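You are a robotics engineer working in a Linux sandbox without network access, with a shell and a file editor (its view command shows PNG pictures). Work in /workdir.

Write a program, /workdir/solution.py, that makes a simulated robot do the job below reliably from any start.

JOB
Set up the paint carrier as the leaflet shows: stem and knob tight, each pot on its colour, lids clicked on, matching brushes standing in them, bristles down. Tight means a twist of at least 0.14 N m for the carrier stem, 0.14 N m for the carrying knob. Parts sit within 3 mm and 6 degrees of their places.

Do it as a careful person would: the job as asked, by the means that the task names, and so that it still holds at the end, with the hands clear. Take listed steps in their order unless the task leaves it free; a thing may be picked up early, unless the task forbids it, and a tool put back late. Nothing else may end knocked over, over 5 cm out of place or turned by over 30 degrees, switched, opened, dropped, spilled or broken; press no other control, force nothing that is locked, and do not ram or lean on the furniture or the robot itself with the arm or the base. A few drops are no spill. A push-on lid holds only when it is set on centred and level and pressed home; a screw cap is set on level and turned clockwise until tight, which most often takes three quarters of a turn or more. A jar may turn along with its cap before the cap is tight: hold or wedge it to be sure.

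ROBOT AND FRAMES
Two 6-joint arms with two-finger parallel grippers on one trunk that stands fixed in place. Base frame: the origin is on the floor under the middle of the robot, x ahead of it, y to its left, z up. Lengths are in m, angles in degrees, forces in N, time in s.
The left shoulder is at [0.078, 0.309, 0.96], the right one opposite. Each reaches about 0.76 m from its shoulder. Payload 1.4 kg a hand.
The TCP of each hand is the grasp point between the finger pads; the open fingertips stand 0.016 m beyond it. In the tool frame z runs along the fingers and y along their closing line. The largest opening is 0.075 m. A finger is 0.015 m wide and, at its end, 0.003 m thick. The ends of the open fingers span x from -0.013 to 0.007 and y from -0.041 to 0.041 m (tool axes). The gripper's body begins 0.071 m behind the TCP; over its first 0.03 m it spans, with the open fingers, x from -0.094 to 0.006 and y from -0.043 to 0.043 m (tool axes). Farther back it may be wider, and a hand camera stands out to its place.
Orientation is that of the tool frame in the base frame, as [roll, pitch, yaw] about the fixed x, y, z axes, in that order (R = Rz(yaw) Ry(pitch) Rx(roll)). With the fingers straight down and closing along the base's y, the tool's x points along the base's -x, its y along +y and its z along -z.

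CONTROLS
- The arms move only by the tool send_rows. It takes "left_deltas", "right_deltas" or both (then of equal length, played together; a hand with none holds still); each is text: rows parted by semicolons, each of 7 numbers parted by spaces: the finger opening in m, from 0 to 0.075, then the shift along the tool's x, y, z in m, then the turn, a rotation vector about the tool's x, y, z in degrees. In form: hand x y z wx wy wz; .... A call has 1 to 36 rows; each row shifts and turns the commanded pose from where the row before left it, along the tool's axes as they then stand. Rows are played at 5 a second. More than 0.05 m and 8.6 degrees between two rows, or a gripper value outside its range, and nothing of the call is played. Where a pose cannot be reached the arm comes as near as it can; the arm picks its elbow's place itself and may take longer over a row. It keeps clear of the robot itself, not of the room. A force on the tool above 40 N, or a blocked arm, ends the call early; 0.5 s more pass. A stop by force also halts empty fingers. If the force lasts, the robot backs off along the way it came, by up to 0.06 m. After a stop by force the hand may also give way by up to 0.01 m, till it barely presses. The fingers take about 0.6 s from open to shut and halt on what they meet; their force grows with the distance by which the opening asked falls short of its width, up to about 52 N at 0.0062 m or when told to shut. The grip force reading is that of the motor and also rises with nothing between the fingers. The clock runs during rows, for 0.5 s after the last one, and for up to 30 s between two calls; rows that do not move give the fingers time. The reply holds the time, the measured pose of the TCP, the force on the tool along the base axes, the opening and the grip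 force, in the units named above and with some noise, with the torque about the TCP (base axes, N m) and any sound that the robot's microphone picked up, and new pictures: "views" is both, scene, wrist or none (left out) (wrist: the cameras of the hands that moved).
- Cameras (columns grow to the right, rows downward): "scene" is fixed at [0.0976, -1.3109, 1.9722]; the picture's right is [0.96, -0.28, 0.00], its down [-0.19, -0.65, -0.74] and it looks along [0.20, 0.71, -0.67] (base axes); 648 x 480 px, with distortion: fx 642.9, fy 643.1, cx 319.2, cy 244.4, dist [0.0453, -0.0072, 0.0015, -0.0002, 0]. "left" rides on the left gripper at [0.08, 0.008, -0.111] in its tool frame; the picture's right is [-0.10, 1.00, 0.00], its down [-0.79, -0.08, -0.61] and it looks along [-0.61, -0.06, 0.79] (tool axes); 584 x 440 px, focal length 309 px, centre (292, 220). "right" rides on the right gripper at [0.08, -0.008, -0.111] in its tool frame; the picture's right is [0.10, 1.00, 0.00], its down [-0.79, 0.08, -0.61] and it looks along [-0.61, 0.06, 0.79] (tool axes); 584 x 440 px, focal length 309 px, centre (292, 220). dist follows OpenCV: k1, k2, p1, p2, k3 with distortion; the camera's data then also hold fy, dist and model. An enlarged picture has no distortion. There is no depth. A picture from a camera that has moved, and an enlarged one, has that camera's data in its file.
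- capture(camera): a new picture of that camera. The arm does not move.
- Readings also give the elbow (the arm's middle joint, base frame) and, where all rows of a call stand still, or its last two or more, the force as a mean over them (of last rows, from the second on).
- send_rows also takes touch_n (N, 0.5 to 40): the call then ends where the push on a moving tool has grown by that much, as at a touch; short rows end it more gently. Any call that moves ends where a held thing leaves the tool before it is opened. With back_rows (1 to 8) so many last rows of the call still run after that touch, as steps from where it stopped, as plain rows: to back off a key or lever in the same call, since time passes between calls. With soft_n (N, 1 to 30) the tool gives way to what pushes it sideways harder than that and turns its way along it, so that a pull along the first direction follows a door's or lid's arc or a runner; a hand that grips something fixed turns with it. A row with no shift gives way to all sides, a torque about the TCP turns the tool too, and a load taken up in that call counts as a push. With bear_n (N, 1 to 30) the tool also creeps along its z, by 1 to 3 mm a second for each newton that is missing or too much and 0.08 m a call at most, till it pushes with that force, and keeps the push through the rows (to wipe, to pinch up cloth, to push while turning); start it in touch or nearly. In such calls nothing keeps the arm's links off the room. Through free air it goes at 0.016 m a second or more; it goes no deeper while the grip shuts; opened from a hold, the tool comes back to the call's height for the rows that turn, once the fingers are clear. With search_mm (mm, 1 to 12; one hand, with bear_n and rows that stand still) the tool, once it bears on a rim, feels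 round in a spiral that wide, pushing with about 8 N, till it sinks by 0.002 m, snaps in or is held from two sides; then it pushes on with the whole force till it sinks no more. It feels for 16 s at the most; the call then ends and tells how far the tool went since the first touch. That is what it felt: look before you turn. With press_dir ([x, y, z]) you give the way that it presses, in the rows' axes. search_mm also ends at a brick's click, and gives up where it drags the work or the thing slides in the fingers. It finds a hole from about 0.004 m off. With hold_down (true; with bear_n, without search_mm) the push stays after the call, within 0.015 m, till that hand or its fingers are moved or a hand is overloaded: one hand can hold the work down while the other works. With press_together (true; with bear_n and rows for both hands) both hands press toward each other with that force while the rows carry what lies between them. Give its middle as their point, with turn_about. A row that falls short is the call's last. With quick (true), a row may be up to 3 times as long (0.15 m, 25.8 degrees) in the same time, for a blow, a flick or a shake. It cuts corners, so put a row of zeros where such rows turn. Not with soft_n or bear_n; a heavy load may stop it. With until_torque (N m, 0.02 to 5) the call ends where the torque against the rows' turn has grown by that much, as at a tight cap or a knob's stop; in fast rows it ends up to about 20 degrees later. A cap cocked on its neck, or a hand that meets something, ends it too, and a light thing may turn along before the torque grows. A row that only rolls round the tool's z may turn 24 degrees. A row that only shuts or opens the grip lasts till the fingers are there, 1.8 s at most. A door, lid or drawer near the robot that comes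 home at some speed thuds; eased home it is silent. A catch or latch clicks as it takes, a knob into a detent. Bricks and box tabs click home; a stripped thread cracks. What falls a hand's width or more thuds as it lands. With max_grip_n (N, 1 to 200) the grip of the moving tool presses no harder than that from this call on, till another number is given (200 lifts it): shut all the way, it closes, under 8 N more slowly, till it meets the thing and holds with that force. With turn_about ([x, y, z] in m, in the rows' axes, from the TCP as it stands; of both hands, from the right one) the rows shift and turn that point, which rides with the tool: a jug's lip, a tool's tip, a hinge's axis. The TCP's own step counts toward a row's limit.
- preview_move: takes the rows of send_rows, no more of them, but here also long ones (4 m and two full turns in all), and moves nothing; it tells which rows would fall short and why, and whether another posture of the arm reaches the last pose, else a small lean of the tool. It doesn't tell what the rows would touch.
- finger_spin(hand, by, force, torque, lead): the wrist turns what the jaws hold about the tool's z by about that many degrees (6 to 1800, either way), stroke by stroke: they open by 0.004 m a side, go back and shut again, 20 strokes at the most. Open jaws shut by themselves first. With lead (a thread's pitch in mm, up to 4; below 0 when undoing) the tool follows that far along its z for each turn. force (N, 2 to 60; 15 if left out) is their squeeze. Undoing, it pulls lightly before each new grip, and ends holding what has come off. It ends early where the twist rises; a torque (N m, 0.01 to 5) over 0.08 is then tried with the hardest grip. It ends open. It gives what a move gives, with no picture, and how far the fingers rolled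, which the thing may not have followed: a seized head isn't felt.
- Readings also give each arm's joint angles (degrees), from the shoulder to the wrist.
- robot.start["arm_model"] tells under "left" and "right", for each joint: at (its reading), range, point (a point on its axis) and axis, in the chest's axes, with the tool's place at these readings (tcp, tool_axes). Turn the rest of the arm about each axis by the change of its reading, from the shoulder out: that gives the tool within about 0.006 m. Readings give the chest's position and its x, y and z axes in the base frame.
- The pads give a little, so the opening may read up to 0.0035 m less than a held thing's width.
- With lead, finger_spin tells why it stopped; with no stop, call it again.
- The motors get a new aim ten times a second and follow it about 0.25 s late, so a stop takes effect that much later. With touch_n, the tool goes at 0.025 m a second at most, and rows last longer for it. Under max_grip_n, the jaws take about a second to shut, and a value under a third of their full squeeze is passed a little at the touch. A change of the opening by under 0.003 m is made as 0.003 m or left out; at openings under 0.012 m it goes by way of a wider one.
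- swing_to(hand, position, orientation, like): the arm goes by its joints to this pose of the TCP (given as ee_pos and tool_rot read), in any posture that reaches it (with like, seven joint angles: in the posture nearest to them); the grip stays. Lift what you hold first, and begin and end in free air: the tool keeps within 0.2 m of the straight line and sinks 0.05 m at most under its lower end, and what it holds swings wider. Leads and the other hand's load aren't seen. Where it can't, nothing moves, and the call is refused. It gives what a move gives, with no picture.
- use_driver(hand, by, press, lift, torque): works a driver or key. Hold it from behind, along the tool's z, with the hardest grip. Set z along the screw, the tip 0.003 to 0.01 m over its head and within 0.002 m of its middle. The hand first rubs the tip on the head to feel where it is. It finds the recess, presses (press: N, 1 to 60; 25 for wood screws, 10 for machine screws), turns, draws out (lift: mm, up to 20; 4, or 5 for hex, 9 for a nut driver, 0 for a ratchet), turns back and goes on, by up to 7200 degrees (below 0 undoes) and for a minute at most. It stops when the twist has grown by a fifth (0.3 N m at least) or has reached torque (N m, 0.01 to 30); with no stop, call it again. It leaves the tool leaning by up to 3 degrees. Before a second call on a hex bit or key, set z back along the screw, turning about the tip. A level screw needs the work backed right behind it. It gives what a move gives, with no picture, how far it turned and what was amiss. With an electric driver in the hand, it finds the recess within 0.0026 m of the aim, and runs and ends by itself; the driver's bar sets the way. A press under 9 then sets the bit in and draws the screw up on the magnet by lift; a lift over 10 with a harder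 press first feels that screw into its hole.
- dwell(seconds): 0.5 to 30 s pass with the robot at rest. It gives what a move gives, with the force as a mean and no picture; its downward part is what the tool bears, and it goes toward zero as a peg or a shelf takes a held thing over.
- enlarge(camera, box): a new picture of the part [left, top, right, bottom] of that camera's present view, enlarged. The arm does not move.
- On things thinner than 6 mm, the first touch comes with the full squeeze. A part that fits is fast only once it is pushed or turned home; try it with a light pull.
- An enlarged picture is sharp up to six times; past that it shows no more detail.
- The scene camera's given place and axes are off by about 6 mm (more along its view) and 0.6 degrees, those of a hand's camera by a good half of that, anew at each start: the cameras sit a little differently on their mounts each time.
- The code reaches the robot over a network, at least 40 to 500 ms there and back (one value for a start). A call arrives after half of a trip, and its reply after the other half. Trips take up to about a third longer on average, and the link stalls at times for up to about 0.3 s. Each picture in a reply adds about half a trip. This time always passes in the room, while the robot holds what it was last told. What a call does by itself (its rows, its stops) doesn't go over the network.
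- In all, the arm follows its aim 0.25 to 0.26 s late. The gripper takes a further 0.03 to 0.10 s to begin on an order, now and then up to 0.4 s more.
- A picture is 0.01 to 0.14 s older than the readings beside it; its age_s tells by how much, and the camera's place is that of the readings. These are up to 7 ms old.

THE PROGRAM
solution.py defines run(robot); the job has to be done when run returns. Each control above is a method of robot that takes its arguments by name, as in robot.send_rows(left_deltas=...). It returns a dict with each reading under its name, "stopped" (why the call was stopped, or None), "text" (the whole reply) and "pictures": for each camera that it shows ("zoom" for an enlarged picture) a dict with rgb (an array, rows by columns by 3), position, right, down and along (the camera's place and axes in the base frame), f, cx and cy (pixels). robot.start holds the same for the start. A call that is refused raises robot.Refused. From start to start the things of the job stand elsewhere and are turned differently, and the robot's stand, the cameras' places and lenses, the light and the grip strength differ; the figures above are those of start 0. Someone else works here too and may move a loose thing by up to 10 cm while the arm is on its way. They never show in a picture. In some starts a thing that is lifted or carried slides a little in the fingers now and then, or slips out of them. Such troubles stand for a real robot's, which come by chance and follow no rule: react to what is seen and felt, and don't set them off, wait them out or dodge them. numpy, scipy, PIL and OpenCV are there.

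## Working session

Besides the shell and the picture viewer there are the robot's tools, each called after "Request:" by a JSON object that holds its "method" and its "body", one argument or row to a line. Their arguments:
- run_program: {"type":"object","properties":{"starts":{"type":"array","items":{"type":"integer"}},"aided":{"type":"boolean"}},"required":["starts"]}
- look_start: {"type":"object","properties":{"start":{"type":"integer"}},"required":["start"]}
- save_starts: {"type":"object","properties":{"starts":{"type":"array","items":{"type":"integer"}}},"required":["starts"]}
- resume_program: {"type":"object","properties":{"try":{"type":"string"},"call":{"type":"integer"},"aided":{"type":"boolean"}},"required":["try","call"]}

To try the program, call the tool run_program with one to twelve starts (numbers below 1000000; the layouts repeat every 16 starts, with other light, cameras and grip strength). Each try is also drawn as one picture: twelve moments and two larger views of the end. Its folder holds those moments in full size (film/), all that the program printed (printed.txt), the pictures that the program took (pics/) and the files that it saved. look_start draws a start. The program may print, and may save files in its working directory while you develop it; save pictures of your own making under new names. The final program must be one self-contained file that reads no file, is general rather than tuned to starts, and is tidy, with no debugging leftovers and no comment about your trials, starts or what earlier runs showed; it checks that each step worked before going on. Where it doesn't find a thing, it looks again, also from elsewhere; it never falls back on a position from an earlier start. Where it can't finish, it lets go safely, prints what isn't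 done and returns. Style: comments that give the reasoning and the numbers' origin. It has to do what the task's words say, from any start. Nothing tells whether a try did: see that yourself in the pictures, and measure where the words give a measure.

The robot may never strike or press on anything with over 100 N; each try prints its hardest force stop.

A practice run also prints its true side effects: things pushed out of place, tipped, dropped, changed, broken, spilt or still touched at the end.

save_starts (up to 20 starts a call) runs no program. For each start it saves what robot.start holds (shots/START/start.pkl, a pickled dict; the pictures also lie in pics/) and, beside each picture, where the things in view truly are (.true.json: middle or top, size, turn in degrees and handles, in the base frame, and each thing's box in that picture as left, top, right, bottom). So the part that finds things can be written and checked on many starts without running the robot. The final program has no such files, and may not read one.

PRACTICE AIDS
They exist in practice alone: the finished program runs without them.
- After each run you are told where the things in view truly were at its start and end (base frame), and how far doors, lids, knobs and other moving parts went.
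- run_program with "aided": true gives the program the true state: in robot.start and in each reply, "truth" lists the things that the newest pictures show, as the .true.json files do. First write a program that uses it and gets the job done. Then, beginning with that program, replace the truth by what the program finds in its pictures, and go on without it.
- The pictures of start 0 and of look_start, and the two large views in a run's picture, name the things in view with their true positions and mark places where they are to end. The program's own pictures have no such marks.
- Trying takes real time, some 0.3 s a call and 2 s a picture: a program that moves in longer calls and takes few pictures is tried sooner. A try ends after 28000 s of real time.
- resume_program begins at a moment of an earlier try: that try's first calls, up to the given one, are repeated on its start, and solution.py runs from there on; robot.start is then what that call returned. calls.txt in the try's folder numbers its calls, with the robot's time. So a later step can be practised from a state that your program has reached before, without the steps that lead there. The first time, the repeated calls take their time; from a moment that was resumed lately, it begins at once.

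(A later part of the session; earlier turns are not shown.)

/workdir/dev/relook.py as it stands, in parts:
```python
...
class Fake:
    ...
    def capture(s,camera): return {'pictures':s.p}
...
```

Request:
{"method": "run_program", "body": {
  "starts": [252,268,284,245,246,247,248,249,250,251,253,254]
}}

```text
start 252: the program ran to its end; ended at 1641 s after 938 calls; force stops 0; side effects: none; picture: runs/047_start252/film.png
truly, at the start (base frame, m): carrier base middle [0.513, -0.118, 0.761], turned 18.0 degrees; red pot middle [0.563, 0.273, 0.771], turned -158.0 degrees; red stubby brush middle [0.558, -0.375, 0.756], turned -93.0 degrees; yellow pot middle [0.483, 0.098, 0.771], turned -91.0 degrees; yellow stubby brush middle [0.553, -0.471, 0.756], turned -93.0 degrees; green pot middle [0.559, 0.127, 0.771], turned 38.0 degrees; green stubby brush middle [0.56, -0.327, 0.756], turned -93.0 degrees; blue pot middle [0.485, 0.27, 0.771], turned -91.0 degrees; blue stubby brush middle [0.555, -0.423, 0.756], turned -93.0 degrees; purple pot middle [0.709, 0.206, 0.767], turned 53.0 degrees; purple stubby brush middle [0.55, -0.519, 0.756], turned -93.0 degrees; funnel lid middle [0.38, 0.271, 0.752], turned 89.0 degrees; funnel lid middle [0.379, 0.185, 0.752], turned 89.0 degrees; funnel lid middle [0.378, 0.099, 0.752], turned 89.0 degrees; funnel lid middle [0.399, -0.329, 0.752], turned 87.0 degrees; funnel lid middle [0.425, -0.429, 0.752], turned -166.0 degrees
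truly, at the end (base frame, m): carrier base middle [0.501, -0.108, 0.761], turned 139.0 degrees; red pot middle [0.546, -0.057, 0.779], turned 74.0 degrees; red stubby brush middle [0.547, -0.057, 0.824], turned 28.0 degrees; yellow pot middle [0.466, -0.05, 0.779], turned 157.0 degrees; yellow stubby brush middle [0.466, -0.049, 0.824], turned 29.0 degrees; green pot middle [0.435, -0.124, 0.779], turned -31.0 degrees; green stubby brush middle [0.436, -0.123, 0.824], turned 169.0 degrees; blue pot middle [0.496, -0.176, 0.779], turned -10.0 degrees; blue stubby brush middle [0.496, -0.175, 0.824], turned 160.0 degrees; purple pot middle [0.564, -0.135, 0.779], turned 165.0 degrees; purple stubby brush middle [0.564, -0.135, 0.824], turned 180.0 degrees; funnel lid middle [0.564, -0.135, 0.801], turned -57.0 degrees; funnel lid middle [0.546, -0.057, 0.801], turned -39.0 degrees; funnel lid middle [0.466, -0.05, 0.801], turned -25.0 degrees; funnel lid middle [0.496, -0.176, 0.801], turned 28.0 degrees; funnel lid middle [0.435, -0.124, 0.801], turned 86.0 degrees
The carrier is set up.

start 268: the program ran to its end; ended at 1561 s after 956 calls; force stops 0; side effects: none; picture: runs/047_start268/film.png
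truly, at the start (base frame, m): carrier base middle [0.513, -0.118, 0.761], turned 18.0 degrees; red pot middle [0.563, 0.273, 0.771], turned -158.0 degrees; red stubby brush middle [0.558, -0.375, 0.756], turned -93.0 degrees; yellow pot middle [0.483, 0.098, 0.771], turned -91.0 degrees; yellow stubby brush middle [0.553, -0.471, 0.756], turned -93.0 degrees; green pot middle [0.559, 0.127, 0.771], turned 38.0 degrees; green stubby brush middle [0.56, -0.327, 0.756], turned -93.0 degrees; blue pot middle [0.485, 0.27, 0.771], turned -91.0 degrees; blue stubby brush middle [0.555, -0.423, 0.756], turned -93.0 degrees; purple pot middle [0.709, 0.206, 0.767], turned 53.0 degrees; purple stubby brush middle [0.55, -0.519, 0.756], turned -93.0 degrees; funnel lid middle [0.38, 0.271, 0.752], turned 89.0 degrees; funnel lid middle [0.379, 0.185, 0.752], turned 89.0 degrees; funnel lid middle [0.378, 0.099, 0.752], turned 89.0 degrees; funnel lid middle [0.399, -0.329, 0.752], turned 87.0 degrees; funnel lid middle [0.425, -0.429, 0.752], turned -166.0 degrees
truly, at the end (base frame, m): carrier base middle [0.504, -0.098, 0.761], turned 141.0 degrees; red pot middle [0.547, -0.045, 0.779], turned 66.0 degrees; red stubby brush middle [0.547, -0.045, 0.824], turned 31.0 degrees; yellow pot middle [0.468, -0.041, 0.779], turned 156.0 degrees; yellow stubby brush middle [0.469, -0.041, 0.824], turned 32.0 degrees; green pot middle [0.439, -0.115, 0.779], turned -30.0 degrees; green stubby brush middle [0.44, -0.115, 0.824], turned 170.0 degrees; blue pot middle [0.5, -0.165, 0.779], turned -1.0 degrees; blue stubby brush middle [0.501, -0.165, 0.824], turned 161.0 degrees; purple pot middle [0.568, -0.122, 0.779], turned 163.0 degrees; purple stubby brush middle [0.568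, -0.122, 0.824], turned -178.0 degrees; funnel lid middle [0.568, -0.122, 0.801], turned -85.0 degrees; funnel lid middle [0.547, -0.045, 0.801], turned -32.0 degrees; funnel lid middle [0.5, -0.165, 0.801], turned 131.0 degrees; funnel lid middle [0.468, -0.041, 0.801], turned 37.0 degrees; funnel lid middle [0.439, -0.115, 0.801], turned 85.0 degrees
Setback: the lid is not seen where it was
The carrier is set up.

start 284: the program ran to its end; ended at 1900 s after 953 calls; force stops 0; side effects: none; picture: runs/047_start284/film.png
truly, at the start (base frame, m): carrier base middle [0.513, -0.118, 0.761], turned 18.0 degrees; red pot middle [0.563, 0.273, 0.771], turned -158.0 degrees; red stubby brush middle [0.558, -0.375, 0.756], turned -93.0 degrees; yellow pot middle [0.483, 0.098, 0.771], turned -91.0 degrees; yellow stubby brush middle [0.553, -0.471, 0.756], turned -93.0 degrees; green pot middle [0.559, 0.127, 0.771], turned 38.0 degrees; green stubby brush middle [0.56, -0.327, 0.756], turned -93.0 degrees; blue pot middle [0.485, 0.27, 0.771], turned -91.0 degrees; blue stubby brush middle [0.555, -0.423, 0.756], turned -93.0 degrees; purple pot middle [0.709, 0.206, 0.767], turned 53.0 degrees; purple stubby brush middle [0.55, -0.519, 0.756], turned -93.0 degrees; funnel lid middle [0.38, 0.271, 0.752], turned 89.0 degrees; funnel lid middle [0.379, 0.185, 0.752], turned 89.0 degrees; funnel lid middle [0.378, 0.099, 0.752], turned 89.0 degrees; funnel lid middle [0.399, -0.329, 0.752], turned 87.0 degrees; funnel lid middle [0.425, -0.429, 0.752], turned -166.0 degrees
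truly, at the end (base frame, m): carrier base middle [0.501, -0.103, 0.761], turned -1.0 degrees; red pot middle [0.499, -0.17, 0.779], turned -74.0 degrees; red stubby brush middle [0.499, -0.17, 0.824], turned 159.0 degrees; yellow pot middle [0.565, -0.125, 0.779], turned 10.0 degrees; yellow stubby brush middle [0.565, -0.125, 0.824], turned 178.0 degrees; green pot middle [0.542, -0.048, 0.779], turned -76.0 degrees; green stubby brush middle [0.543, -0.048, 0.824], turned 28.0 degrees; blue pot middle [0.463, -0.047, 0.779], turned -148.0 degrees; blue stubby brush middle [0.463, -0.047, 0.824], turned 29.0 degrees; purple pot middle [0.436, -0.122, 0.779], turned 24.0 degrees; purple stubby brush middle [0.436, -0.122, 0.824], turned 168.0 degrees; funnel lid middle [0.436, -0.122, 0.801], turned 137.0 degrees; funnel lid middle [0.463, -0.047, 0.801], turned 49.0 degrees; funnel lid middle [0.499, -0.17, 0.801], turned -96.0 degrees; funnel lid middle [0.565, -0.125, 0.801], turned -111.0 degrees; funnel lid middle [0.542, -0.048, 0.801], turned -144.0 degrees
The carrier is set up.

start 245: the program ran to its end; ended at 1734 s after 910 calls; force stops 0; side effects: none; picture: runs/047_start245/film.png
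truly, at the start (base frame, m): carrier base middle [0.467, 0.005, 0.761], turned -73.0 degrees; red pot middle [0.68, 0.43, 0.767], turned 14.0 degrees; red stubby brush middle [0.519, -0.282, 0.756], turned -96.0 degrees; yellow pot middle [0.44, 0.204, 0.771], turned -90.0 degrees; yellow stubby brush middle [0.509, -0.377, 0.756], turned -96.0 degrees; green pot middle [0.528, 0.305, 0.771], turned -178.0 degrees; green stubby brush middle [0.524, -0.234, 0.756], turned -96.0 degrees; blue pot middle [0.44, 0.376, 0.771], turned -90.0 degrees; blue stubby brush middle [0.514, -0.33, 0.756], turned -96.0 degrees; purple pot middle [0.725, 0.256, 0.767], turned -80.0 degrees; purple stubby brush middle [0.504, -0.425, 0.756], turned -96.0 degrees; funnel lid middle [0.335, 0.376, 0.752], turned 90.0 degrees; funnel lid middle [0.335, 0.29, 0.752], turned 90.0 degrees; funnel lid middle [0.335, 0.204, 0.752], turned 90.0 degrees; funnel lid middle [0.363, -0.227, 0.752], turned 84.0 degrees; funnel lid middle [0.34, -0.332, 0.752], turned -2.0 degrees
truly, at the end (base frame, m): carrier base middle [0.466, 0.028, 0.761], turned -139.0 degrees; red pot middle [0.422, 0.079, 0.779], turned -72.0 degrees; red stubby brush middle [0.422, 0.079, 0.824], turned 22.0 degrees; yellow pot middle [0.404, 0.001, 0.779], turned -169.0 degrees; yellow stubby brush middle [0.404, 0.002, 0.824], turned 161.0 degrees; green pot middle [0.472, -0.039, 0.779], turned 151.0 degrees; green stubby brush middle [0.472, -0.039, 0.824], turned 151.0 degrees; blue pot middle [0.533, 0.013, 0.779], turned -122.0 degrees; blue stubby brush middle [0.533, 0.013, 0.824], turned -168.0 degrees; purple pot middle [0.501, 0.087, 0.779], turned 135.0 degrees; purple stubby brush middle [0.501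, 0.087, 0.824], turned 31.0 degrees; funnel lid middle [0.533, 0.013, 0.801], turned -116.0 degrees; funnel lid middle [0.472, -0.039, 0.801], turned -28.0 degrees; funnel lid middle [0.404, 0.001, 0.801], turned -10.0 degrees; funnel lid middle [0.422, 0.079, 0.801], turned 24.0 degrees; funnel lid middle [0.501, 0.087, 0.801], turned -118.0 degrees
The carrier is set up.

start 246: the program ran to its end; ended at 1557 s after 858 calls; force stops 0; side effects: none; picture: runs/047_start246/film.png
truly, at the start (base frame, m): carrier base middle [0.387, -0.114, 0.761], turned -161.0 degrees; red pot middle [0.545, 0.276, 0.771], turned -90.0 degrees; red stubby brush middle [0.502, -0.361, 0.756], turned -86.0 degrees; yellow pot middle [0.44, 0.104, 0.771], turned -90.0 degrees; yellow stubby brush middle [0.508, -0.457, 0.756], turned -86.0 degrees; green pot middle [0.56, 0.093, 0.771], turned -61.0 degrees; green stubby brush middle [0.498, -0.313, 0.756], turned -86.0 degrees; blue pot middle [0.44, 0.276, 0.771], turned -90.0 degrees; blue stubby brush middle [0.505, -0.409, 0.756], turned -86.0 degrees; purple pot middle [0.729, 0.158, 0.767], turned 137.0 degrees; purple stubby brush middle [0.511, -0.505, 0.756], turned -86.0 degrees; funnel lid middle [0.335, 0.276, 0.752], turned 90.0 degrees; funnel lid middle [0.335, 0.19, 0.752], turned 90.0 degrees; funnel lid middle [0.335, 0.104, 0.752], turned 90.0 degrees; funnel lid middle [0.338, -0.334, 0.752], turned 94.0 degrees; funnel lid middle [0.325, -0.443, 0.752], turned -10.0 degrees
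truly, at the end (base frame, m): carrier base middle [0.382, -0.118, 0.761], turned 0.0 degrees; red pot middle [0.382, -0.185, 0.779], turned 9.0 degrees; red stubby brush middle [0.382, -0.186, 0.824], turned 150.0 degrees; yellow pot middle [0.447, -0.138, 0.779], turned -42.0 degrees; yellow stubby brush middle [0.446, -0.137, 0.824], turned -169.0 degrees; green pot middle [0.421, -0.063, 0.779], turned 102.0 degrees; green stubby brush middle [0.421, -0.064, 0.824], turned 11.0 degrees; blue pot middle [0.341, -0.063, 0.779], turned 94.0 degrees; blue stubby brush middle [0.342, -0.064, 0.824], turned 41.0 degrees; purple pot middle [0.317, -0.139, 0.779], turned 135.0 degrees; purple stubby brush middle [0.317, -0.139, 0.824], turned 151.0 degrees; funnel lid middle [0.341, -0.063, 0.801], turned 45.0 degrees; funnel lid middle [0.421, -0.063, 0.801], turned -14.0 degrees; funnel lid middle [0.317, -0.139, 0.801], turned 55.0 degrees; funnel lid middle [0.382, -0.185, 0.801], turned 51.0 degrees; funnel lid middle [0.447, -0.138, 0.801], turned 29.0 degrees
The carrier is set up.

start 247: the program ran to its end; ended at 1653 s after 967 calls; force stops 0; side effects: none; picture: runs/047_start247/film.png
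truly, at the start (base frame, m): carrier base middle [0.516, -0.099, 0.761], turned 21.0 degrees; red pot middle [0.587, 0.318, 0.771], turned 61.0 degrees; red stubby brush middle [0.577, -0.362, 0.756], turned -94.0 degrees; yellow pot middle [0.487, 0.124, 0.771], turned -90.0 degrees; yellow stubby brush middle [0.571, -0.457, 0.756], turned -94.0 degrees; green pot middle [0.544, 0.213, 0.771], turned 104.0 degrees; green stubby brush middle [0.581, -0.314, 0.756], turned -94.0 degrees; blue pot middle [0.488, 0.296, 0.771], turned -90.0 degrees; blue stubby brush middle [0.574, -0.409, 0.756], turned -94.0 degrees; purple pot middle [0.703, 0.178, 0.767], turned 111.0 degrees; purple stubby brush middle [0.567, -0.505, 0.756], turned -94.0 degrees; funnel lid middle [0.383, 0.296, 0.752], turned 90.0 degrees; funnel lid middle [0.382, 0.21, 0.752], turned 90.0 degrees; funnel lid middle [0.382, 0.124, 0.752], turned 90.0 degrees; funnel lid middle [0.419, -0.312, 0.752], turned 86.0 degrees; funnel lid middle [0.463, -0.419, 0.752], turned 87.0 degrees
truly, at the end (base frame, m): carrier base middle [0.499, -0.093, 0.761], turned -81.0 degrees; red pot middle [0.432, -0.105, 0.779], turned 72.0 degrees; red stubby brush middle [0.431, -0.105, 0.824], turned 150.0 degrees; yellow pot middle [0.488, -0.16, 0.779], turned -48.0 degrees; yellow stubby brush middle [0.489, -0.16, 0.824], turned 141.0 degrees; green pot middle [0.56, -0.124, 0.779], turned -93.0 degrees; green stubby brush middle [0.56, -0.125, 0.824], turned 180.0 degrees; blue pot middle [0.547, -0.045, 0.779], turned 130.0 degrees; blue stubby brush middle [0.547, -0.045, 0.824], turned 10.0 degrees; purple pot middle [0.468, -0.033, 0.779], turned 130.0 degrees; purple stubby brush middle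 [0.468, -0.033, 0.824], turned 10.0 degrees; funnel lid middle [0.488, -0.16, 0.801], turned -163.0 degrees; funnel lid middle [0.56, -0.124, 0.801], turned -119.0 degrees; funnel lid middle [0.432, -0.105, 0.801], turned 39.0 degrees; funnel lid middle [0.547, -0.045, 0.801], turned -46.0 degrees; funnel lid middle [0.468, -0.033, 0.801], turned -110.0 degrees
The carrier is set up.

start 248: the program ran to its end; ended at 1806 s after 970 calls; force stops 0; side effects: none; picture: runs/047_start248/film.png
truly, at the start (base frame, m): carrier base middle [0.271, -0.015, 0.761], turned 16.0 degrees; red pot middle [0.422, 0.41, 0.771], turned -86.0 degrees; red stubby brush middle [0.401, -0.262, 0.756], turned -90.0 degrees; yellow pot middle [0.329, 0.232, 0.771], turned -86.0 degrees; yellow stubby brush middle [0.401, -0.358, 0.756], turned -90.0 degrees; green pot middle [0.571, 0.265, 0.767], turned -136.0 degrees; green stubby brush middle [0.401, -0.214, 0.756], turned -90.0 degrees; blue pot middle [0.317, 0.403, 0.771], turned -86.0 degrees; blue stubby brush middle [0.401, -0.31, 0.756], turned -90.0 degrees; purple pot middle [0.553, 0.359, 0.767], turned 120.0 degrees; purple stubby brush middle [0.401, -0.406, 0.756], turned -90.0 degrees; funnel lid middle [0.213, 0.397, 0.752], turned 94.0 degrees; funnel lid middle [0.218, 0.311, 0.752], turned 94.0 degrees; funnel lid middle [0.24, -0.224, 0.752], turned 90.0 degrees; funnel lid middle [0.23, -0.305, 0.752], turned 167.0 degrees; carrier stem middle [0.323, 0.318, 0.793], turned 94.0 degrees
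truly, at the end (base frame, m): carrier base middle [0.265, -0.023, 0.761], turned -121.0 degrees; red pot middle [0.207, 0.012, 0.779], turned 82.0 degrees; red stubby brush middle [0.207, 0.011, 0.824], turned 10.0 degrees; yellow pot middle [0.214, -0.067, 0.779], turned 106.0 degrees; yellow stubby brush middle [0.213, -0.066, 0.824], turned 71.0 degrees; green pot middle [0.291, -0.085, 0.779], turned 135.0 degrees; green stubby brush middle [0.291, -0.084, 0.824], turned -151.0 degrees; blue pot middle [0.332, -0.017, 0.779], turned -155.0 degrees; blue stubby brush middle [0.332, -0.016, 0.824], turned -151.0 degrees; purple pot middle [0.28, 0.043, 0.779], turned 168.0 degrees; purple stubby brush middle [0.28, 0.042, 0.824], turned 10.0 degrees; funnel lid middle [0.214, -0.067, 0.801], turned -81.0 degrees; funnel lid middle [0.207, 0.012, 0.801], turned -173.0 degrees; funnel lid middle [0.28, 0.043, 0.801], turned -148.0 degrees; funnel lid middle [0.332, -0.017, 0.801], turned 87.0 degrees; funnel lid middle [0.291, -0.085, 0.801], turned 105.0 degrees
Setback: the yellow brush is not seen standing straight in its pot
The carrier is set up.

start 249: the program ran to its end; ended at 1524 s after 948 calls; force stops 0; side effects: none; picture: runs/047_start249/film.png
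truly, at the start (base frame, m): carrier base middle [0.472, 0.01, 0.761], turned -79.0 degrees; red pot middle [0.561, 0.381, 0.771], turned 160.0 degrees; red stubby brush middle [0.545, -0.255, 0.756], turned -86.0 degrees; yellow pot middle [0.478, 0.221, 0.771], turned -92.0 degrees; yellow stubby brush middle [0.553, -0.351, 0.756], turned -86.0 degrees; green pot middle [0.7, 0.312, 0.767], turned 50.0 degrees; green stubby brush middle [0.542, -0.207, 0.756], turned -86.0 degrees; blue pot middle [0.484, 0.393, 0.771], turned -92.0 degrees; blue stubby brush middle [0.549, -0.303, 0.756], turned -86.0 degrees; purple pot middle [0.56, 0.207, 0.771], turned -7.0 degrees; purple stubby brush middle [0.556, -0.399, 0.756], turned -86.0 degrees; funnel lid middle [0.379, 0.397, 0.752], turned 88.0 degrees; funnel lid middle [0.376, 0.311, 0.752], turned 88.0 degrees; funnel lid middle [0.373, 0.225, 0.752], turned 88.0 degrees; funnel lid middle [0.382, -0.229, 0.752], turned 94.0 degrees; funnel lid middle [0.364, -0.32, 0.752], turned -53.0 degrees
truly, at the end (base frame, m): carrier base middle [0.467, 0.029, 0.761], turned -137.0 degrees; red pot middle [0.421, 0.079, 0.779], turned 75.0 degrees; red stubby brush middle [0.421, 0.079, 0.824], turned 92.0 degrees; yellow pot middle [0.406, 0.001, 0.779], turned 166.0 degrees; yellow stubby brush middle [0.406, 0.001, 0.824], turned 83.0 degrees; green pot middle [0.476, -0.039, 0.779], turned 117.0 degrees; green stubby brush middle [0.476, -0.039, 0.824], turned -167.0 degrees; blue pot middle [0.534, 0.015, 0.779], turned -128.0 degrees; blue stubby brush middle [0.534, 0.015, 0.824], turned -26.0 degrees; purple pot middle [0.501, 0.087, 0.779], turned -109.0 degrees; purple stubby brush middle [0.5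, 0.087, 0.824], turned -37.0 degrees; funnel lid middle [0.406, 0.001, 0.801], turned 95.0 degrees; funnel lid middle [0.421, 0.079, 0.801], turned -160.0 degrees; funnel lid middle [0.501, 0.087, 0.801], turned -11.0 degrees; funnel lid middle [0.476, -0.039, 0.801], turned -179.0 degrees; funnel lid middle [0.534, 0.015, 0.801], turned 101.0 degrees
The carrier is set up.

start 250: the program ran to its end; ended at 1630 s after 949 calls; force stops 0; side effects: none; picture: runs/047_start250/film.png
truly, at the start (base frame, m): carrier base middle [0.489, -0.061, 0.761], turned -176.0 degrees; red pot middle [0.599, 0.336, 0.771], turned -90.0 degrees; red stubby brush middle [0.564, -0.318, 0.756], turned -98.0 degrees; yellow pot middle [0.494, 0.165, 0.771], turned -90.0 degrees; yellow stubby brush middle [0.551, -0.413, 0.756], turned -98.0 degrees; green pot middle [0.554, 0.257, 0.771], turned 24.0 degrees; green stubby brush middle [0.571, -0.271, 0.756], turned -98.0 degrees; blue pot middle [0.494, 0.337, 0.771], turned -90.0 degrees; blue stubby brush middle [0.558, -0.366, 0.756], turned -98.0 degrees; purple pot middle [0.609, 0.179, 0.771], turned -78.0 degrees; purple stubby brush middle [0.545, -0.461, 0.756], turned -98.0 degrees; funnel lid middle [0.389, 0.337, 0.752], turned 90.0 degrees; funnel lid middle [0.389, 0.251, 0.752], turned 90.0 degrees; funnel lid middle [0.389, 0.165, 0.752], turned 90.0 degrees; funnel lid middle [0.41, -0.259, 0.752], turned 82.0 degrees; funnel lid middle [0.376, -0.345, 0.752], turned 96.0 degrees
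truly, at the end (base frame, m): carrier base middle [0.483, -0.038, 0.761], turned 12.0 degrees; red pot middle [0.496, -0.105, 0.779], turned 17.0 degrees; red stubby brush middle [0.497, -0.104, 0.824], turned -168.0 degrees; yellow pot middle [0.55, -0.046, 0.779], turned 106.0 degrees; yellow stubby brush middle [0.55, -0.046, 0.824], turned -58.0 degrees; green pot middle [0.511, 0.024, 0.779], turned -138.0 degrees; green stubby brush middle [0.511, 0.023, 0.824], turned -67.0 degrees; blue pot middle [0.432, 0.007, 0.779], turned -142.0 degrees; blue stubby brush middle [0.433, 0.007, 0.824], turned 72.0 degrees; purple pot middle [0.423, -0.072, 0.779], turned -35.0 degrees; purple stubby brush middle [0.424, -0.072, 0.824], turned 64.0 degrees; funnel lid middle [0.423, -0.072, 0.801], turned 112.0 degrees; funnel lid middle [0.432, 0.007, 0.801], turned 61.0 degrees; funnel lid middle [0.511, 0.024, 0.801], turned 25.0 degrees; funnel lid middle [0.55, -0.046, 0.801], turned 107.0 degrees; funnel lid middle [0.496, -0.105, 0.801], turned -151.0 degrees
The carrier is set up.

start 251: the program ran to its end; ended at 2161 s after 1033 calls; force stops 0; side effects: none; picture: runs/047_start251/film.png
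truly, at the start (base frame, m): carrier base middle [0.498, -0.008, 0.761], turned -105.0 degrees; red pot middle [0.558, 0.402, 0.771], turned 105.0 degrees; red stubby brush middle [0.554, -0.254, 0.756], turned -88.0 degrees; yellow pot middle [0.493, 0.231, 0.771], turned -89.0 degrees; yellow stubby brush middle [0.557, -0.35, 0.756], turned -88.0 degrees; green pot middle [0.562, 0.286, 0.771], turned -159.0 degrees; green stubby brush middle [0.552, -0.207, 0.756], turned -88.0 degrees; blue pot middle [0.489, 0.403, 0.771], turned -89.0 degrees; blue stubby brush middle [0.555, -0.302, 0.756], turned -88.0 degrees; purple pot middle [0.566, 0.21, 0.771], turned 14.0 degrees; purple stubby brush middle [0.559, -0.398, 0.756], turned -88.0 degrees; funnel lid middle [0.384, 0.4, 0.752], turned 91.0 degrees; funnel lid middle [0.386, 0.314, 0.752], turned 91.0 degrees; funnel lid middle [0.388, 0.228, 0.752], turned 91.0 degrees; funnel lid middle [0.391, -0.222, 0.752], turned 92.0 degrees; funnel lid middle [0.394, -0.308, 0.752], turned 92.0 degrees
truly, at the end (base frame, m): carrier base middle [0.498, 0.032, 0.761], turned 123.0 degrees; red pot middle [0.555, 0.07, 0.779], turned -43.0 degrees; red stubby brush middle [0.554, 0.069, 0.824], turned -96.0 degrees; yellow pot middle [0.479, 0.098, 0.779], turned 170.0 degrees; yellow stubby brush middle [0.479, 0.098, 0.824], turned 45.0 degrees; green pot middle [0.429, 0.035, 0.779], turned -156.0 degrees; green stubby brush middle [0.429, 0.036, 0.824], turned 35.0 degrees; blue pot middle [0.474, -0.032, 0.779], turned -159.0 degrees; blue stubby brush middle [0.473, -0.032, 0.824], turned 113.0 degrees; purple pot middle [0.551, -0.01, 0.779], turned -18.0 degrees; purple stubby brush middle [0.55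, -0.01, 0.824], turned -176.0 degrees; funnel lid middle [0.479, 0.098, 0.801], turned 37.0 degrees; funnel lid middle [0.429, 0.035, 0.801], turned 88.0 degrees; funnel lid middle [0.555, 0.07, 0.801], turned -180.0 degrees; funnel lid middle [0.551, -0.01, 0.801], turned 32.0 degrees; funnel lid middle [0.474, -0.032, 0.801], turned 174.0 degrees
Setback: the fingers shut to 0.0000 m, which is not the knob's width
The carrier is set up.

start 253: the program ran to its end; ended at 1414 s after 905 calls; force stops 0; side effects: none; picture: runs/047_start253/film.png
truly, at the start (base frame, m): carrier base middle [0.398, -0.038, 0.761], turned -94.0 degrees; red pot middle [0.591, 0.38, 0.767], turned 136.0 degrees; red stubby brush middle [0.462, -0.264, 0.756], turned -87.0 degrees; yellow pot middle [0.375, 0.216, 0.771], turned -89.0 degrees; yellow stubby brush middle [0.466, -0.36, 0.756], turned -87.0 degrees; green pot middle [0.488, 0.304, 0.771], turned 46.0 degrees; green stubby brush middle [0.459, -0.216, 0.756], turned -87.0 degrees; blue pot middle [0.371, 0.388, 0.771], turned -89.0 degrees; blue stubby brush middle [0.464, -0.312, 0.756], turned -87.0 degrees; purple pot middle [0.48, 0.218, 0.771], turned -89.0 degrees; purple stubby brush middle [0.469, -0.408, 0.756], turned -87.0 degrees; funnel lid middle [0.266, 0.385, 0.752], turned 91.0 degrees; funnel lid middle [0.268, 0.299, 0.752], turned 91.0 degrees; funnel lid middle [0.27, 0.213, 0.752], turned 91.0 degrees; funnel lid middle [0.299, -0.234, 0.752], turned 93.0 degrees; funnel lid middle [0.272, -0.315, 0.752], turned -149.0 degrees
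truly, at the end (base frame, m): carrier base middle [0.396, -0.036, 0.761], turned 89.0 degrees; red pot middle [0.464, -0.037, 0.779], turned -65.0 degrees; red stubby brush middle [0.464, -0.037, 0.824], turned -161.0 degrees; yellow pot middle [0.418, 0.028, 0.779], turned 16.0 degrees; yellow stubby brush middle [0.418, 0.027, 0.824], turned 40.0 degrees; green pot middle [0.341, 0.004, 0.779], turned -128.0 degrees; green stubby brush middle [0.342, 0.004, 0.824], turned 129.0 degrees; blue pot middle [0.341, -0.075, 0.779], turned 84.0 degrees; blue stubby brush middle [0.34, -0.074, 0.824], turned 139.0 degrees; purple pot middle [0.416, -0.101, 0.779], turned 36.0 degrees; purple stubby brush middle [0.416, -0.101, 0.824], turned 139.0 degrees; funnel lid middle [0.418, 0.028, 0.801], turned 34.0 degrees; funnel lid middle [0.464, -0.037, 0.801], turned 108.0 degrees; funnel lid middle [0.341, 0.004, 0.801], turned -4.0 degrees; funnel lid middle [0.416, -0.101, 0.801], turned 20.0 degrees; funnel lid middle [0.341, -0.075, 0.801], turned 91.0 degrees
The carrier is set up.

start 254: the program ran to its end; ended at 1434 s after 858 calls; force stops 0; side effects: none; picture: runs/047_start254/film.png
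truly, at the start (base frame, m): carrier base middle [0.367, -0.168, 0.761], turned -77.0 degrees; red pot middle [0.482, 0.241, 0.771], turned 39.0 degrees; red stubby brush middle [0.466, -0.406, 0.756], turned -91.0 degrees; yellow pot middle [0.378, 0.045, 0.771], turned -87.0 degrees; yellow stubby brush middle [0.465, -0.502, 0.756], turned -91.0 degrees; green pot middle [0.478, 0.047, 0.771], turned 45.0 degrees; green stubby brush middle [0.466, -0.358, 0.756], turned -91.0 degrees; blue pot middle [0.368, 0.217, 0.771], turned -87.0 degrees; blue stubby brush middle [0.465, -0.454, 0.756], turned -91.0 degrees; purple pot middle [0.616, 0.191, 0.767], turned -95.0 degrees; purple stubby brush middle [0.464, -0.55, 0.756], turned -91.0 degrees; funnel lid middle [0.263, 0.211, 0.752], turned 93.0 degrees; funnel lid middle [0.268, 0.125, 0.752], turned 93.0 degrees; funnel lid middle [0.273, 0.039, 0.752], turned 93.0 degrees; funnel lid middle [0.305, -0.367, 0.752], turned 89.0 degrees; funnel lid middle [0.277, -0.447, 0.752], turned -1.0 degrees
truly, at the end (base frame, m): carrier base middle [0.365, -0.17, 0.761], turned -136.0 degrees; red pot middle [0.318, -0.121, 0.779], turned 20.0 degrees; red stubby brush middle [0.318, -0.121, 0.824], turned 34.0 degrees; yellow pot middle [0.304, -0.2, 0.779], turned 101.0 degrees; yellow stubby brush middle [0.304, -0.199, 0.824], turned -176.0 degrees; green pot middle [0.375, -0.238, 0.779], turned 166.0 degrees; green stubby brush middle [0.375, -0.238, 0.824], turned 175.0 degrees; blue pot middle [0.432, -0.182, 0.779], turned 110.0 degrees; blue stubby brush middle [0.432, -0.181, 0.824], turned -176.0 degrees; purple pot middle [0.397, -0.11, 0.779], turned 159.0 degrees; purple stubby brush middle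 [0.397, -0.11, 0.824], turned 44.0 degrees; funnel lid middle [0.318, -0.121, 0.801], turned 99.0 degrees; funnel lid middle [0.375, -0.238, 0.801], turned -13.0 degrees; funnel lid middle [0.397, -0.11, 0.801], turned 60.0 degrees; funnel lid middle [0.432, -0.182, 0.801], turned 130.0 degrees; funnel lid middle [0.304, -0.2, 0.801], turned -4.0 degrees
The carrier is set up.
```

```bash
cd /workdir; python - <<'E'
import cv2,numpy as np,glob,os,re
ims=[]
for s in [252,268,284,245,246,247,248,249,250,251,253,254]:
    fs=sorted(glob.glob(f'runs/047_start{s}/pics/*_zoom.png'),key=lambda p:int(os.path.basename(p).split('_')[0]))
    im=cv2.resize(cv2.imread(fs[-1]),(438,330)); cv2.putText(im,str(s),(5,20),0,0.7,(0,0,255),2); ims.append(im)
cv2.imwrite('dev/m.png',np.vstack([np.hstack(ims[i:i+4]) for i in range(0,12,4)]))
E
```

```text
(no output)
```

View /workdir/dev/m.png

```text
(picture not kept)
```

View /workdir/runs/047_start251/film.png

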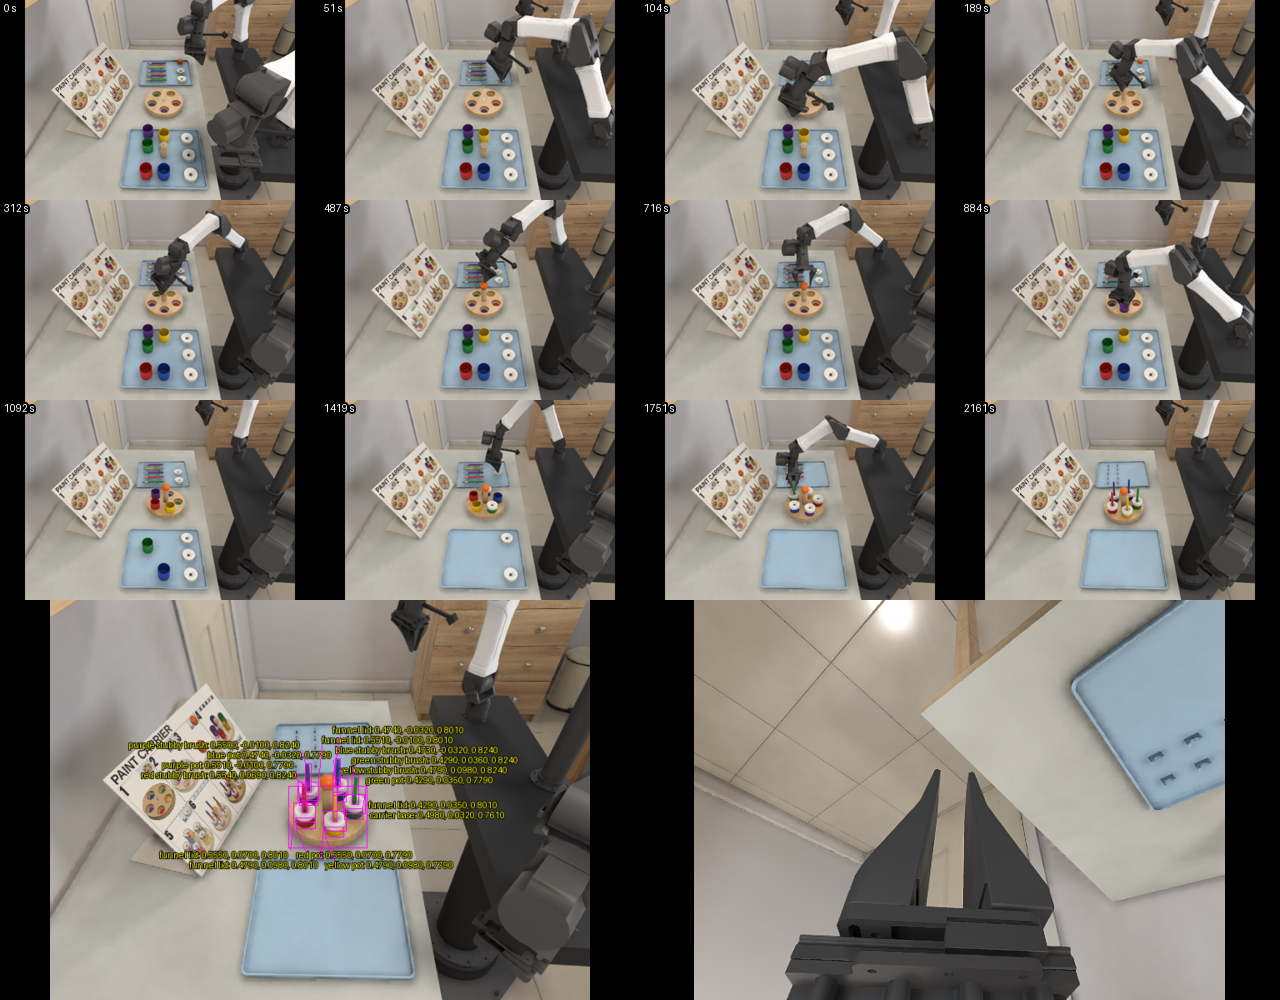

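```bash
cd /workdir; python - <<'E'
import cv2,numpy as np,glob,os
d='runs/047_start251/'
calls=[l.split() for l in open(d+'calls.txt')]
shots=[c for c in calls if c[3] in('capture','enlarge')]
fs=sorted([f for f in glob.glob(d+'pics/*.png') if not os.path.basename(f).startswith('000')],key=lambda p:int(os.path.basename(p).split('_')[0]))
print(len(shots),len(fs))
sel=[(c,f) for c,f in zip(shots,fs) if 395<float(c[1])<850 and c[3]=='capture']
print(len(sel))
ims=[]
for c,f in sel[:48]:
    im=cv2.resize(cv2.imread(f)[60:320,130:450],(224,182)); cv2.putText(im,f'{c[0]} {c[1]} {os.path.basename(f).split("_")[1][0]}',(3,14),0,0.5,(0,0,255),1); ims.append(im)
while len(ims)%8: ims.append(ims[0]*0)
cv2.imwrite('dev/m.png',np.vstack([np.hstack(ims[i:i+8]) for i in range(0,len(ims),8)]))
E
```

```text
328 328
35
```

View /workdir/dev/m.png

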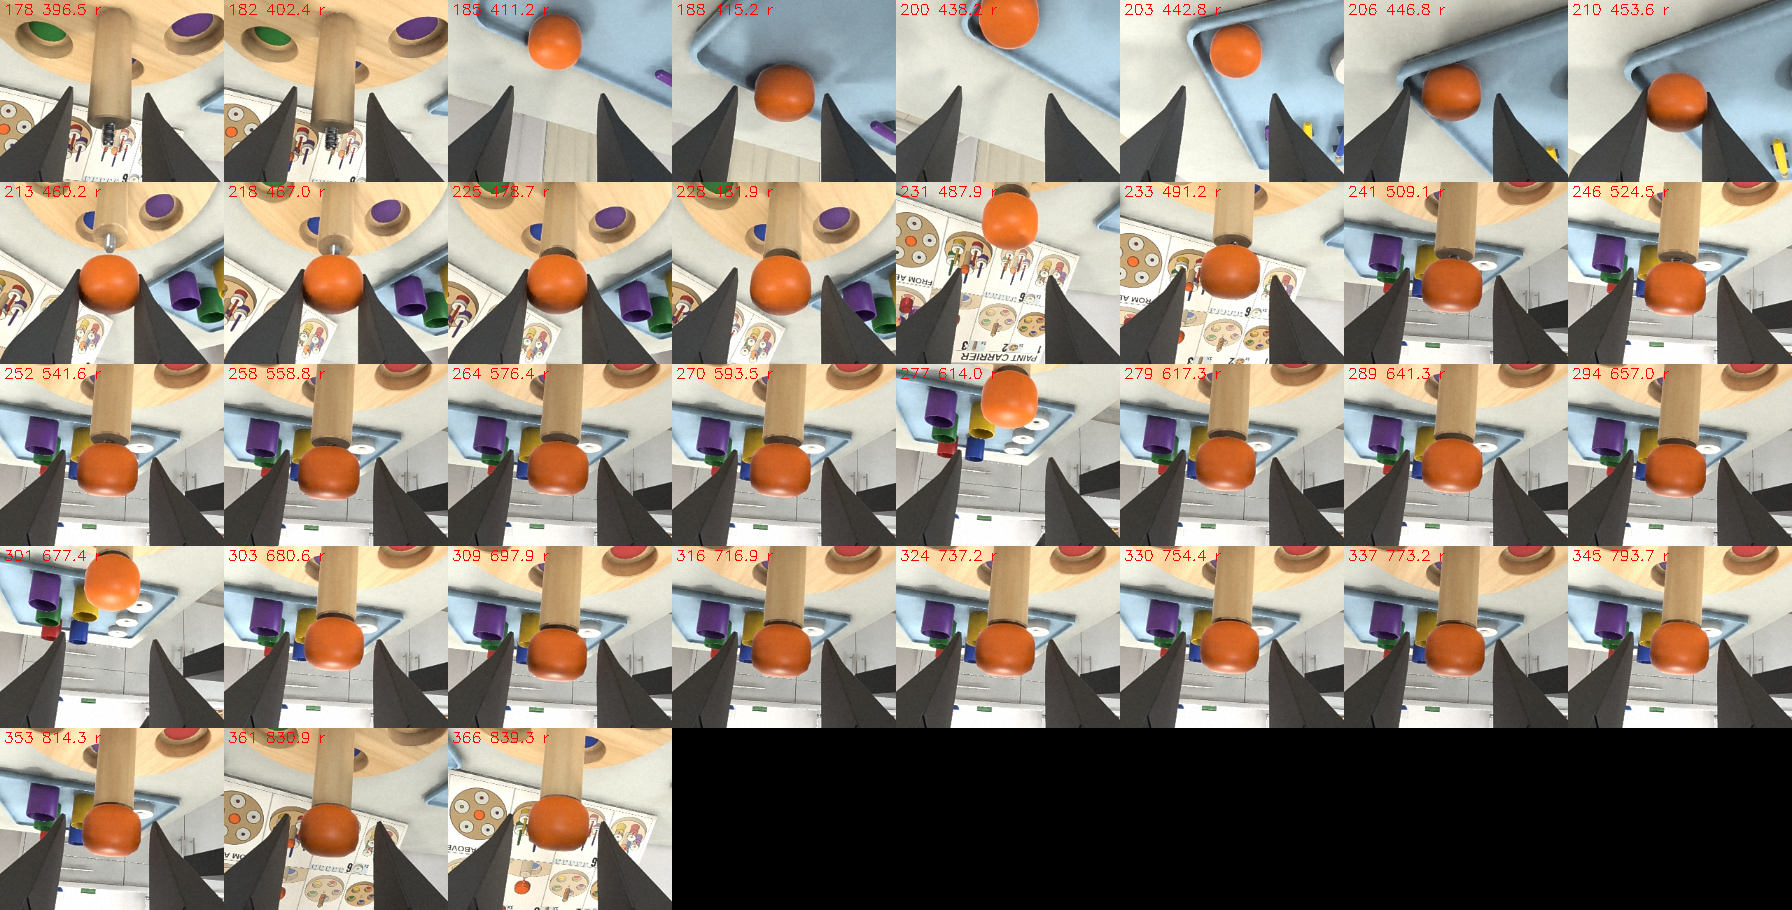

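```bash
cd /workdir; sed -n 183,211p runs/047_start251/calls.txt | tr '\n' ';'; cp solution.py dev/good_047.py; cmp solution.py runs/047_start251/solution.py && echo same
cat > solution.py <<'E'
def run(robot):
    s = robot.start
    print({k: s[k] for k in ("right_ee_pos", "right_tool_rot", "right_contact_force", "right_opening")})
    robot.capture(camera="right")
    robot.enlarge(camera="right", box=[170, 90, 410, 270])
E
```

```text
183 405.9 s send_rows;184 410.8 s send_rows;185 411.2 s capture;186 412.0 s enlarge;187 414.8 s send_rows;188 415.2 s capture;189 417.2 s send_rows;190 418.8 s send_rows;191 420.5 s send_rows;192 422.1 s send_rows;193 423.8 s send_rows;194 425.4 s send_rows;195 428.3 s send_rows;196 430.4 s send_rows;197 431.8 s send_rows;198 435.4 s send_rows;199 437.7 s send_rows;200 438.2 s capture;201 439.0 s enlarge;202 442.3 s send_rows;203 442.8 s capture;204 443.6 s enlarge;205 446.4 s send_rows;206 446.8 s capture;207 448.9 s send_rows;208 451.2 s send_rows;209 453.0 s send_rows;210 453.6 s capture;211 454.4 s enlarge;same
```

Request:
{"method": "resume_program", "body": {
  "try": "047_start251",
  "call": 194
}}

```text
start 251: the program ran to its end; ended at 427 s after 2 calls; force stops 0; side effects: carrier tray r is still touched; picture: runs/048_start251/film.png
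truly, at the start (base frame, m): carrier base middle [0.498, -0.008, 0.761], turned -105.0 degrees; red pot middle [0.558, 0.402, 0.771], turned 105.0 degrees; red stubby brush middle [0.554, -0.254, 0.756], turned -88.0 degrees; yellow pot middle [0.493, 0.231, 0.771], turned -89.0 degrees; yellow stubby brush middle [0.557, -0.35, 0.756], turned -88.0 degrees; green pot middle [0.562, 0.286, 0.771], turned -159.0 degrees; green stubby brush middle [0.552, -0.207, 0.756], turned -88.0 degrees; blue pot middle [0.489, 0.403, 0.771], turned -89.0 degrees; blue stubby brush middle [0.555, -0.302, 0.756], turned -88.0 degrees; purple pot middle [0.566, 0.21, 0.771], turned 14.0 degrees; purple stubby brush middle [0.559, -0.398, 0.756], turned -88.0 degrees; funnel lid middle [0.384, 0.4, 0.752], turned 91.0 degrees; funnel lid middle [0.386, 0.314, 0.752], turned 91.0 degrees; funnel lid middle [0.388, 0.228, 0.752], turned 91.0 degrees; funnel lid middle [0.391, -0.222, 0.752], turned 92.0 degrees; funnel lid middle [0.394, -0.308, 0.752], turned 92.0 degrees
truly, at the end (base frame, m): carrier base middle [0.498, -0.008, 0.761], turned -105.0 degrees; red pot middle [0.558, 0.402, 0.771], turned 105.0 degrees; red stubby brush middle [0.555, -0.256, 0.756], turned -88.0 degrees; yellow pot middle [0.493, 0.231, 0.771], turned -89.0 degrees; yellow stubby brush middle [0.559, -0.352, 0.756], turned -88.0 degrees; green pot middle [0.562, 0.286, 0.771], turned -159.0 degrees; green stubby brush middle [0.553, -0.208, 0.756], turned -88.0 degrees; blue pot middle [0.489, 0.403, 0.771], turned -89.0 degrees; blue stubby brush middle [0.557, -0.304, 0.756], turned -88.0 degrees; purple pot middle [0.566, 0.21, 0.771], turned 14.0 degrees; purple stubby brush middle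 [0.561, -0.4, 0.756], turned -88.0 degrees; funnel lid middle [0.384, 0.4, 0.752], turned 91.0 degrees; funnel lid middle [0.386, 0.314, 0.752], turned 91.0 degrees; funnel lid middle [0.388, 0.228, 0.752], turned 91.0 degrees; funnel lid middle [0.392, -0.225, 0.752], turned 92.0 degrees; funnel lid middle [0.396, -0.31, 0.752], turned 92.0 degrees
{'right_ee_pos': [0.3924, -0.4252, 0.7646], 'right_tool_rot': [-175.4, 30.5, 138.0], 'right_contact_force': [-5.5, 4.3, 28.1], 'right_opening': 0.0598}
```

Request:
{"method": "resume_program", "body": {
  "try": "047_start251",
  "call": 195
}}

```text
start 251: the program ran to its end; ended at 430 s after 2 calls; force stops 0; side effects: carrier tray r is still touched; picture: runs/049_start251/film.png
truly, at the start (base frame, m): carrier base middle [0.498, -0.008, 0.761], turned -105.0 degrees; red pot middle [0.558, 0.402, 0.771], turned 105.0 degrees; red stubby brush middle [0.554, -0.254, 0.756], turned -88.0 degrees; yellow pot middle [0.493, 0.231, 0.771], turned -89.0 degrees; yellow stubby brush middle [0.557, -0.35, 0.756], turned -88.0 degrees; green pot middle [0.562, 0.286, 0.771], turned -159.0 degrees; green stubby brush middle [0.552, -0.207, 0.756], turned -88.0 degrees; blue pot middle [0.489, 0.403, 0.771], turned -89.0 degrees; blue stubby brush middle [0.555, -0.302, 0.756], turned -88.0 degrees; purple pot middle [0.566, 0.21, 0.771], turned 14.0 degrees; purple stubby brush middle [0.559, -0.398, 0.756], turned -88.0 degrees; funnel lid middle [0.384, 0.4, 0.752], turned 91.0 degrees; funnel lid middle [0.386, 0.314, 0.752], turned 91.0 degrees; funnel lid middle [0.388, 0.228, 0.752], turned 91.0 degrees; funnel lid middle [0.391, -0.222, 0.752], turned 92.0 degrees; funnel lid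 middle [0.394, -0.308, 0.752], turned 92.0 degrees
truly, at the end (base frame, m): carrier base middle [0.498, -0.008, 0.761], turned -105.0 degrees; red pot middle [0.558, 0.402, 0.771], turned 105.0 degrees; red stubby brush middle [0.569, -0.238, 0.756], turned -85.0 degrees; yellow pot middle [0.493, 0.231, 0.771], turned -89.0 degrees; yellow stubby brush middle [0.577, -0.334, 0.756], turned -85.0 degrees; green pot middle [0.562, 0.286, 0.771], turned -159.0 degrees; green stubby brush middle [0.566, -0.19, 0.756], turned -85.0 degrees; blue pot middle [0.489, 0.403, 0.771], turned -89.0 degrees; blue stubby brush middle [0.573, -0.286, 0.756], turned -85.0 degrees; purple pot middle [0.566, 0.21, 0.771], turned 14.0 degrees; purple stubby brush middle [0.58, -0.382, 0.756], turned -85.0 degrees; funnel lid middle [0.384, 0.4, 0.752], turned 91.0 degrees; funnel lid middle [0.386, 0.314, 0.752], turned 91.0 degrees; funnel lid middle [0.388, 0.228, 0.752], turned 91.0 degrees; funnel lid middle [0.407, -0.216, 0.752], turned 95.0 degrees; funnel lid middle [0.414, -0.302, 0.752], turned 95.0 degrees
{'right_ee_pos': [0.4004, -0.4314, 0.7658], 'right_tool_rot': [-176.6, 32.7, 136.2], 'right_contact_force': [-2.6, -1.9, 14.5], 'right_opening': 0.0}
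```

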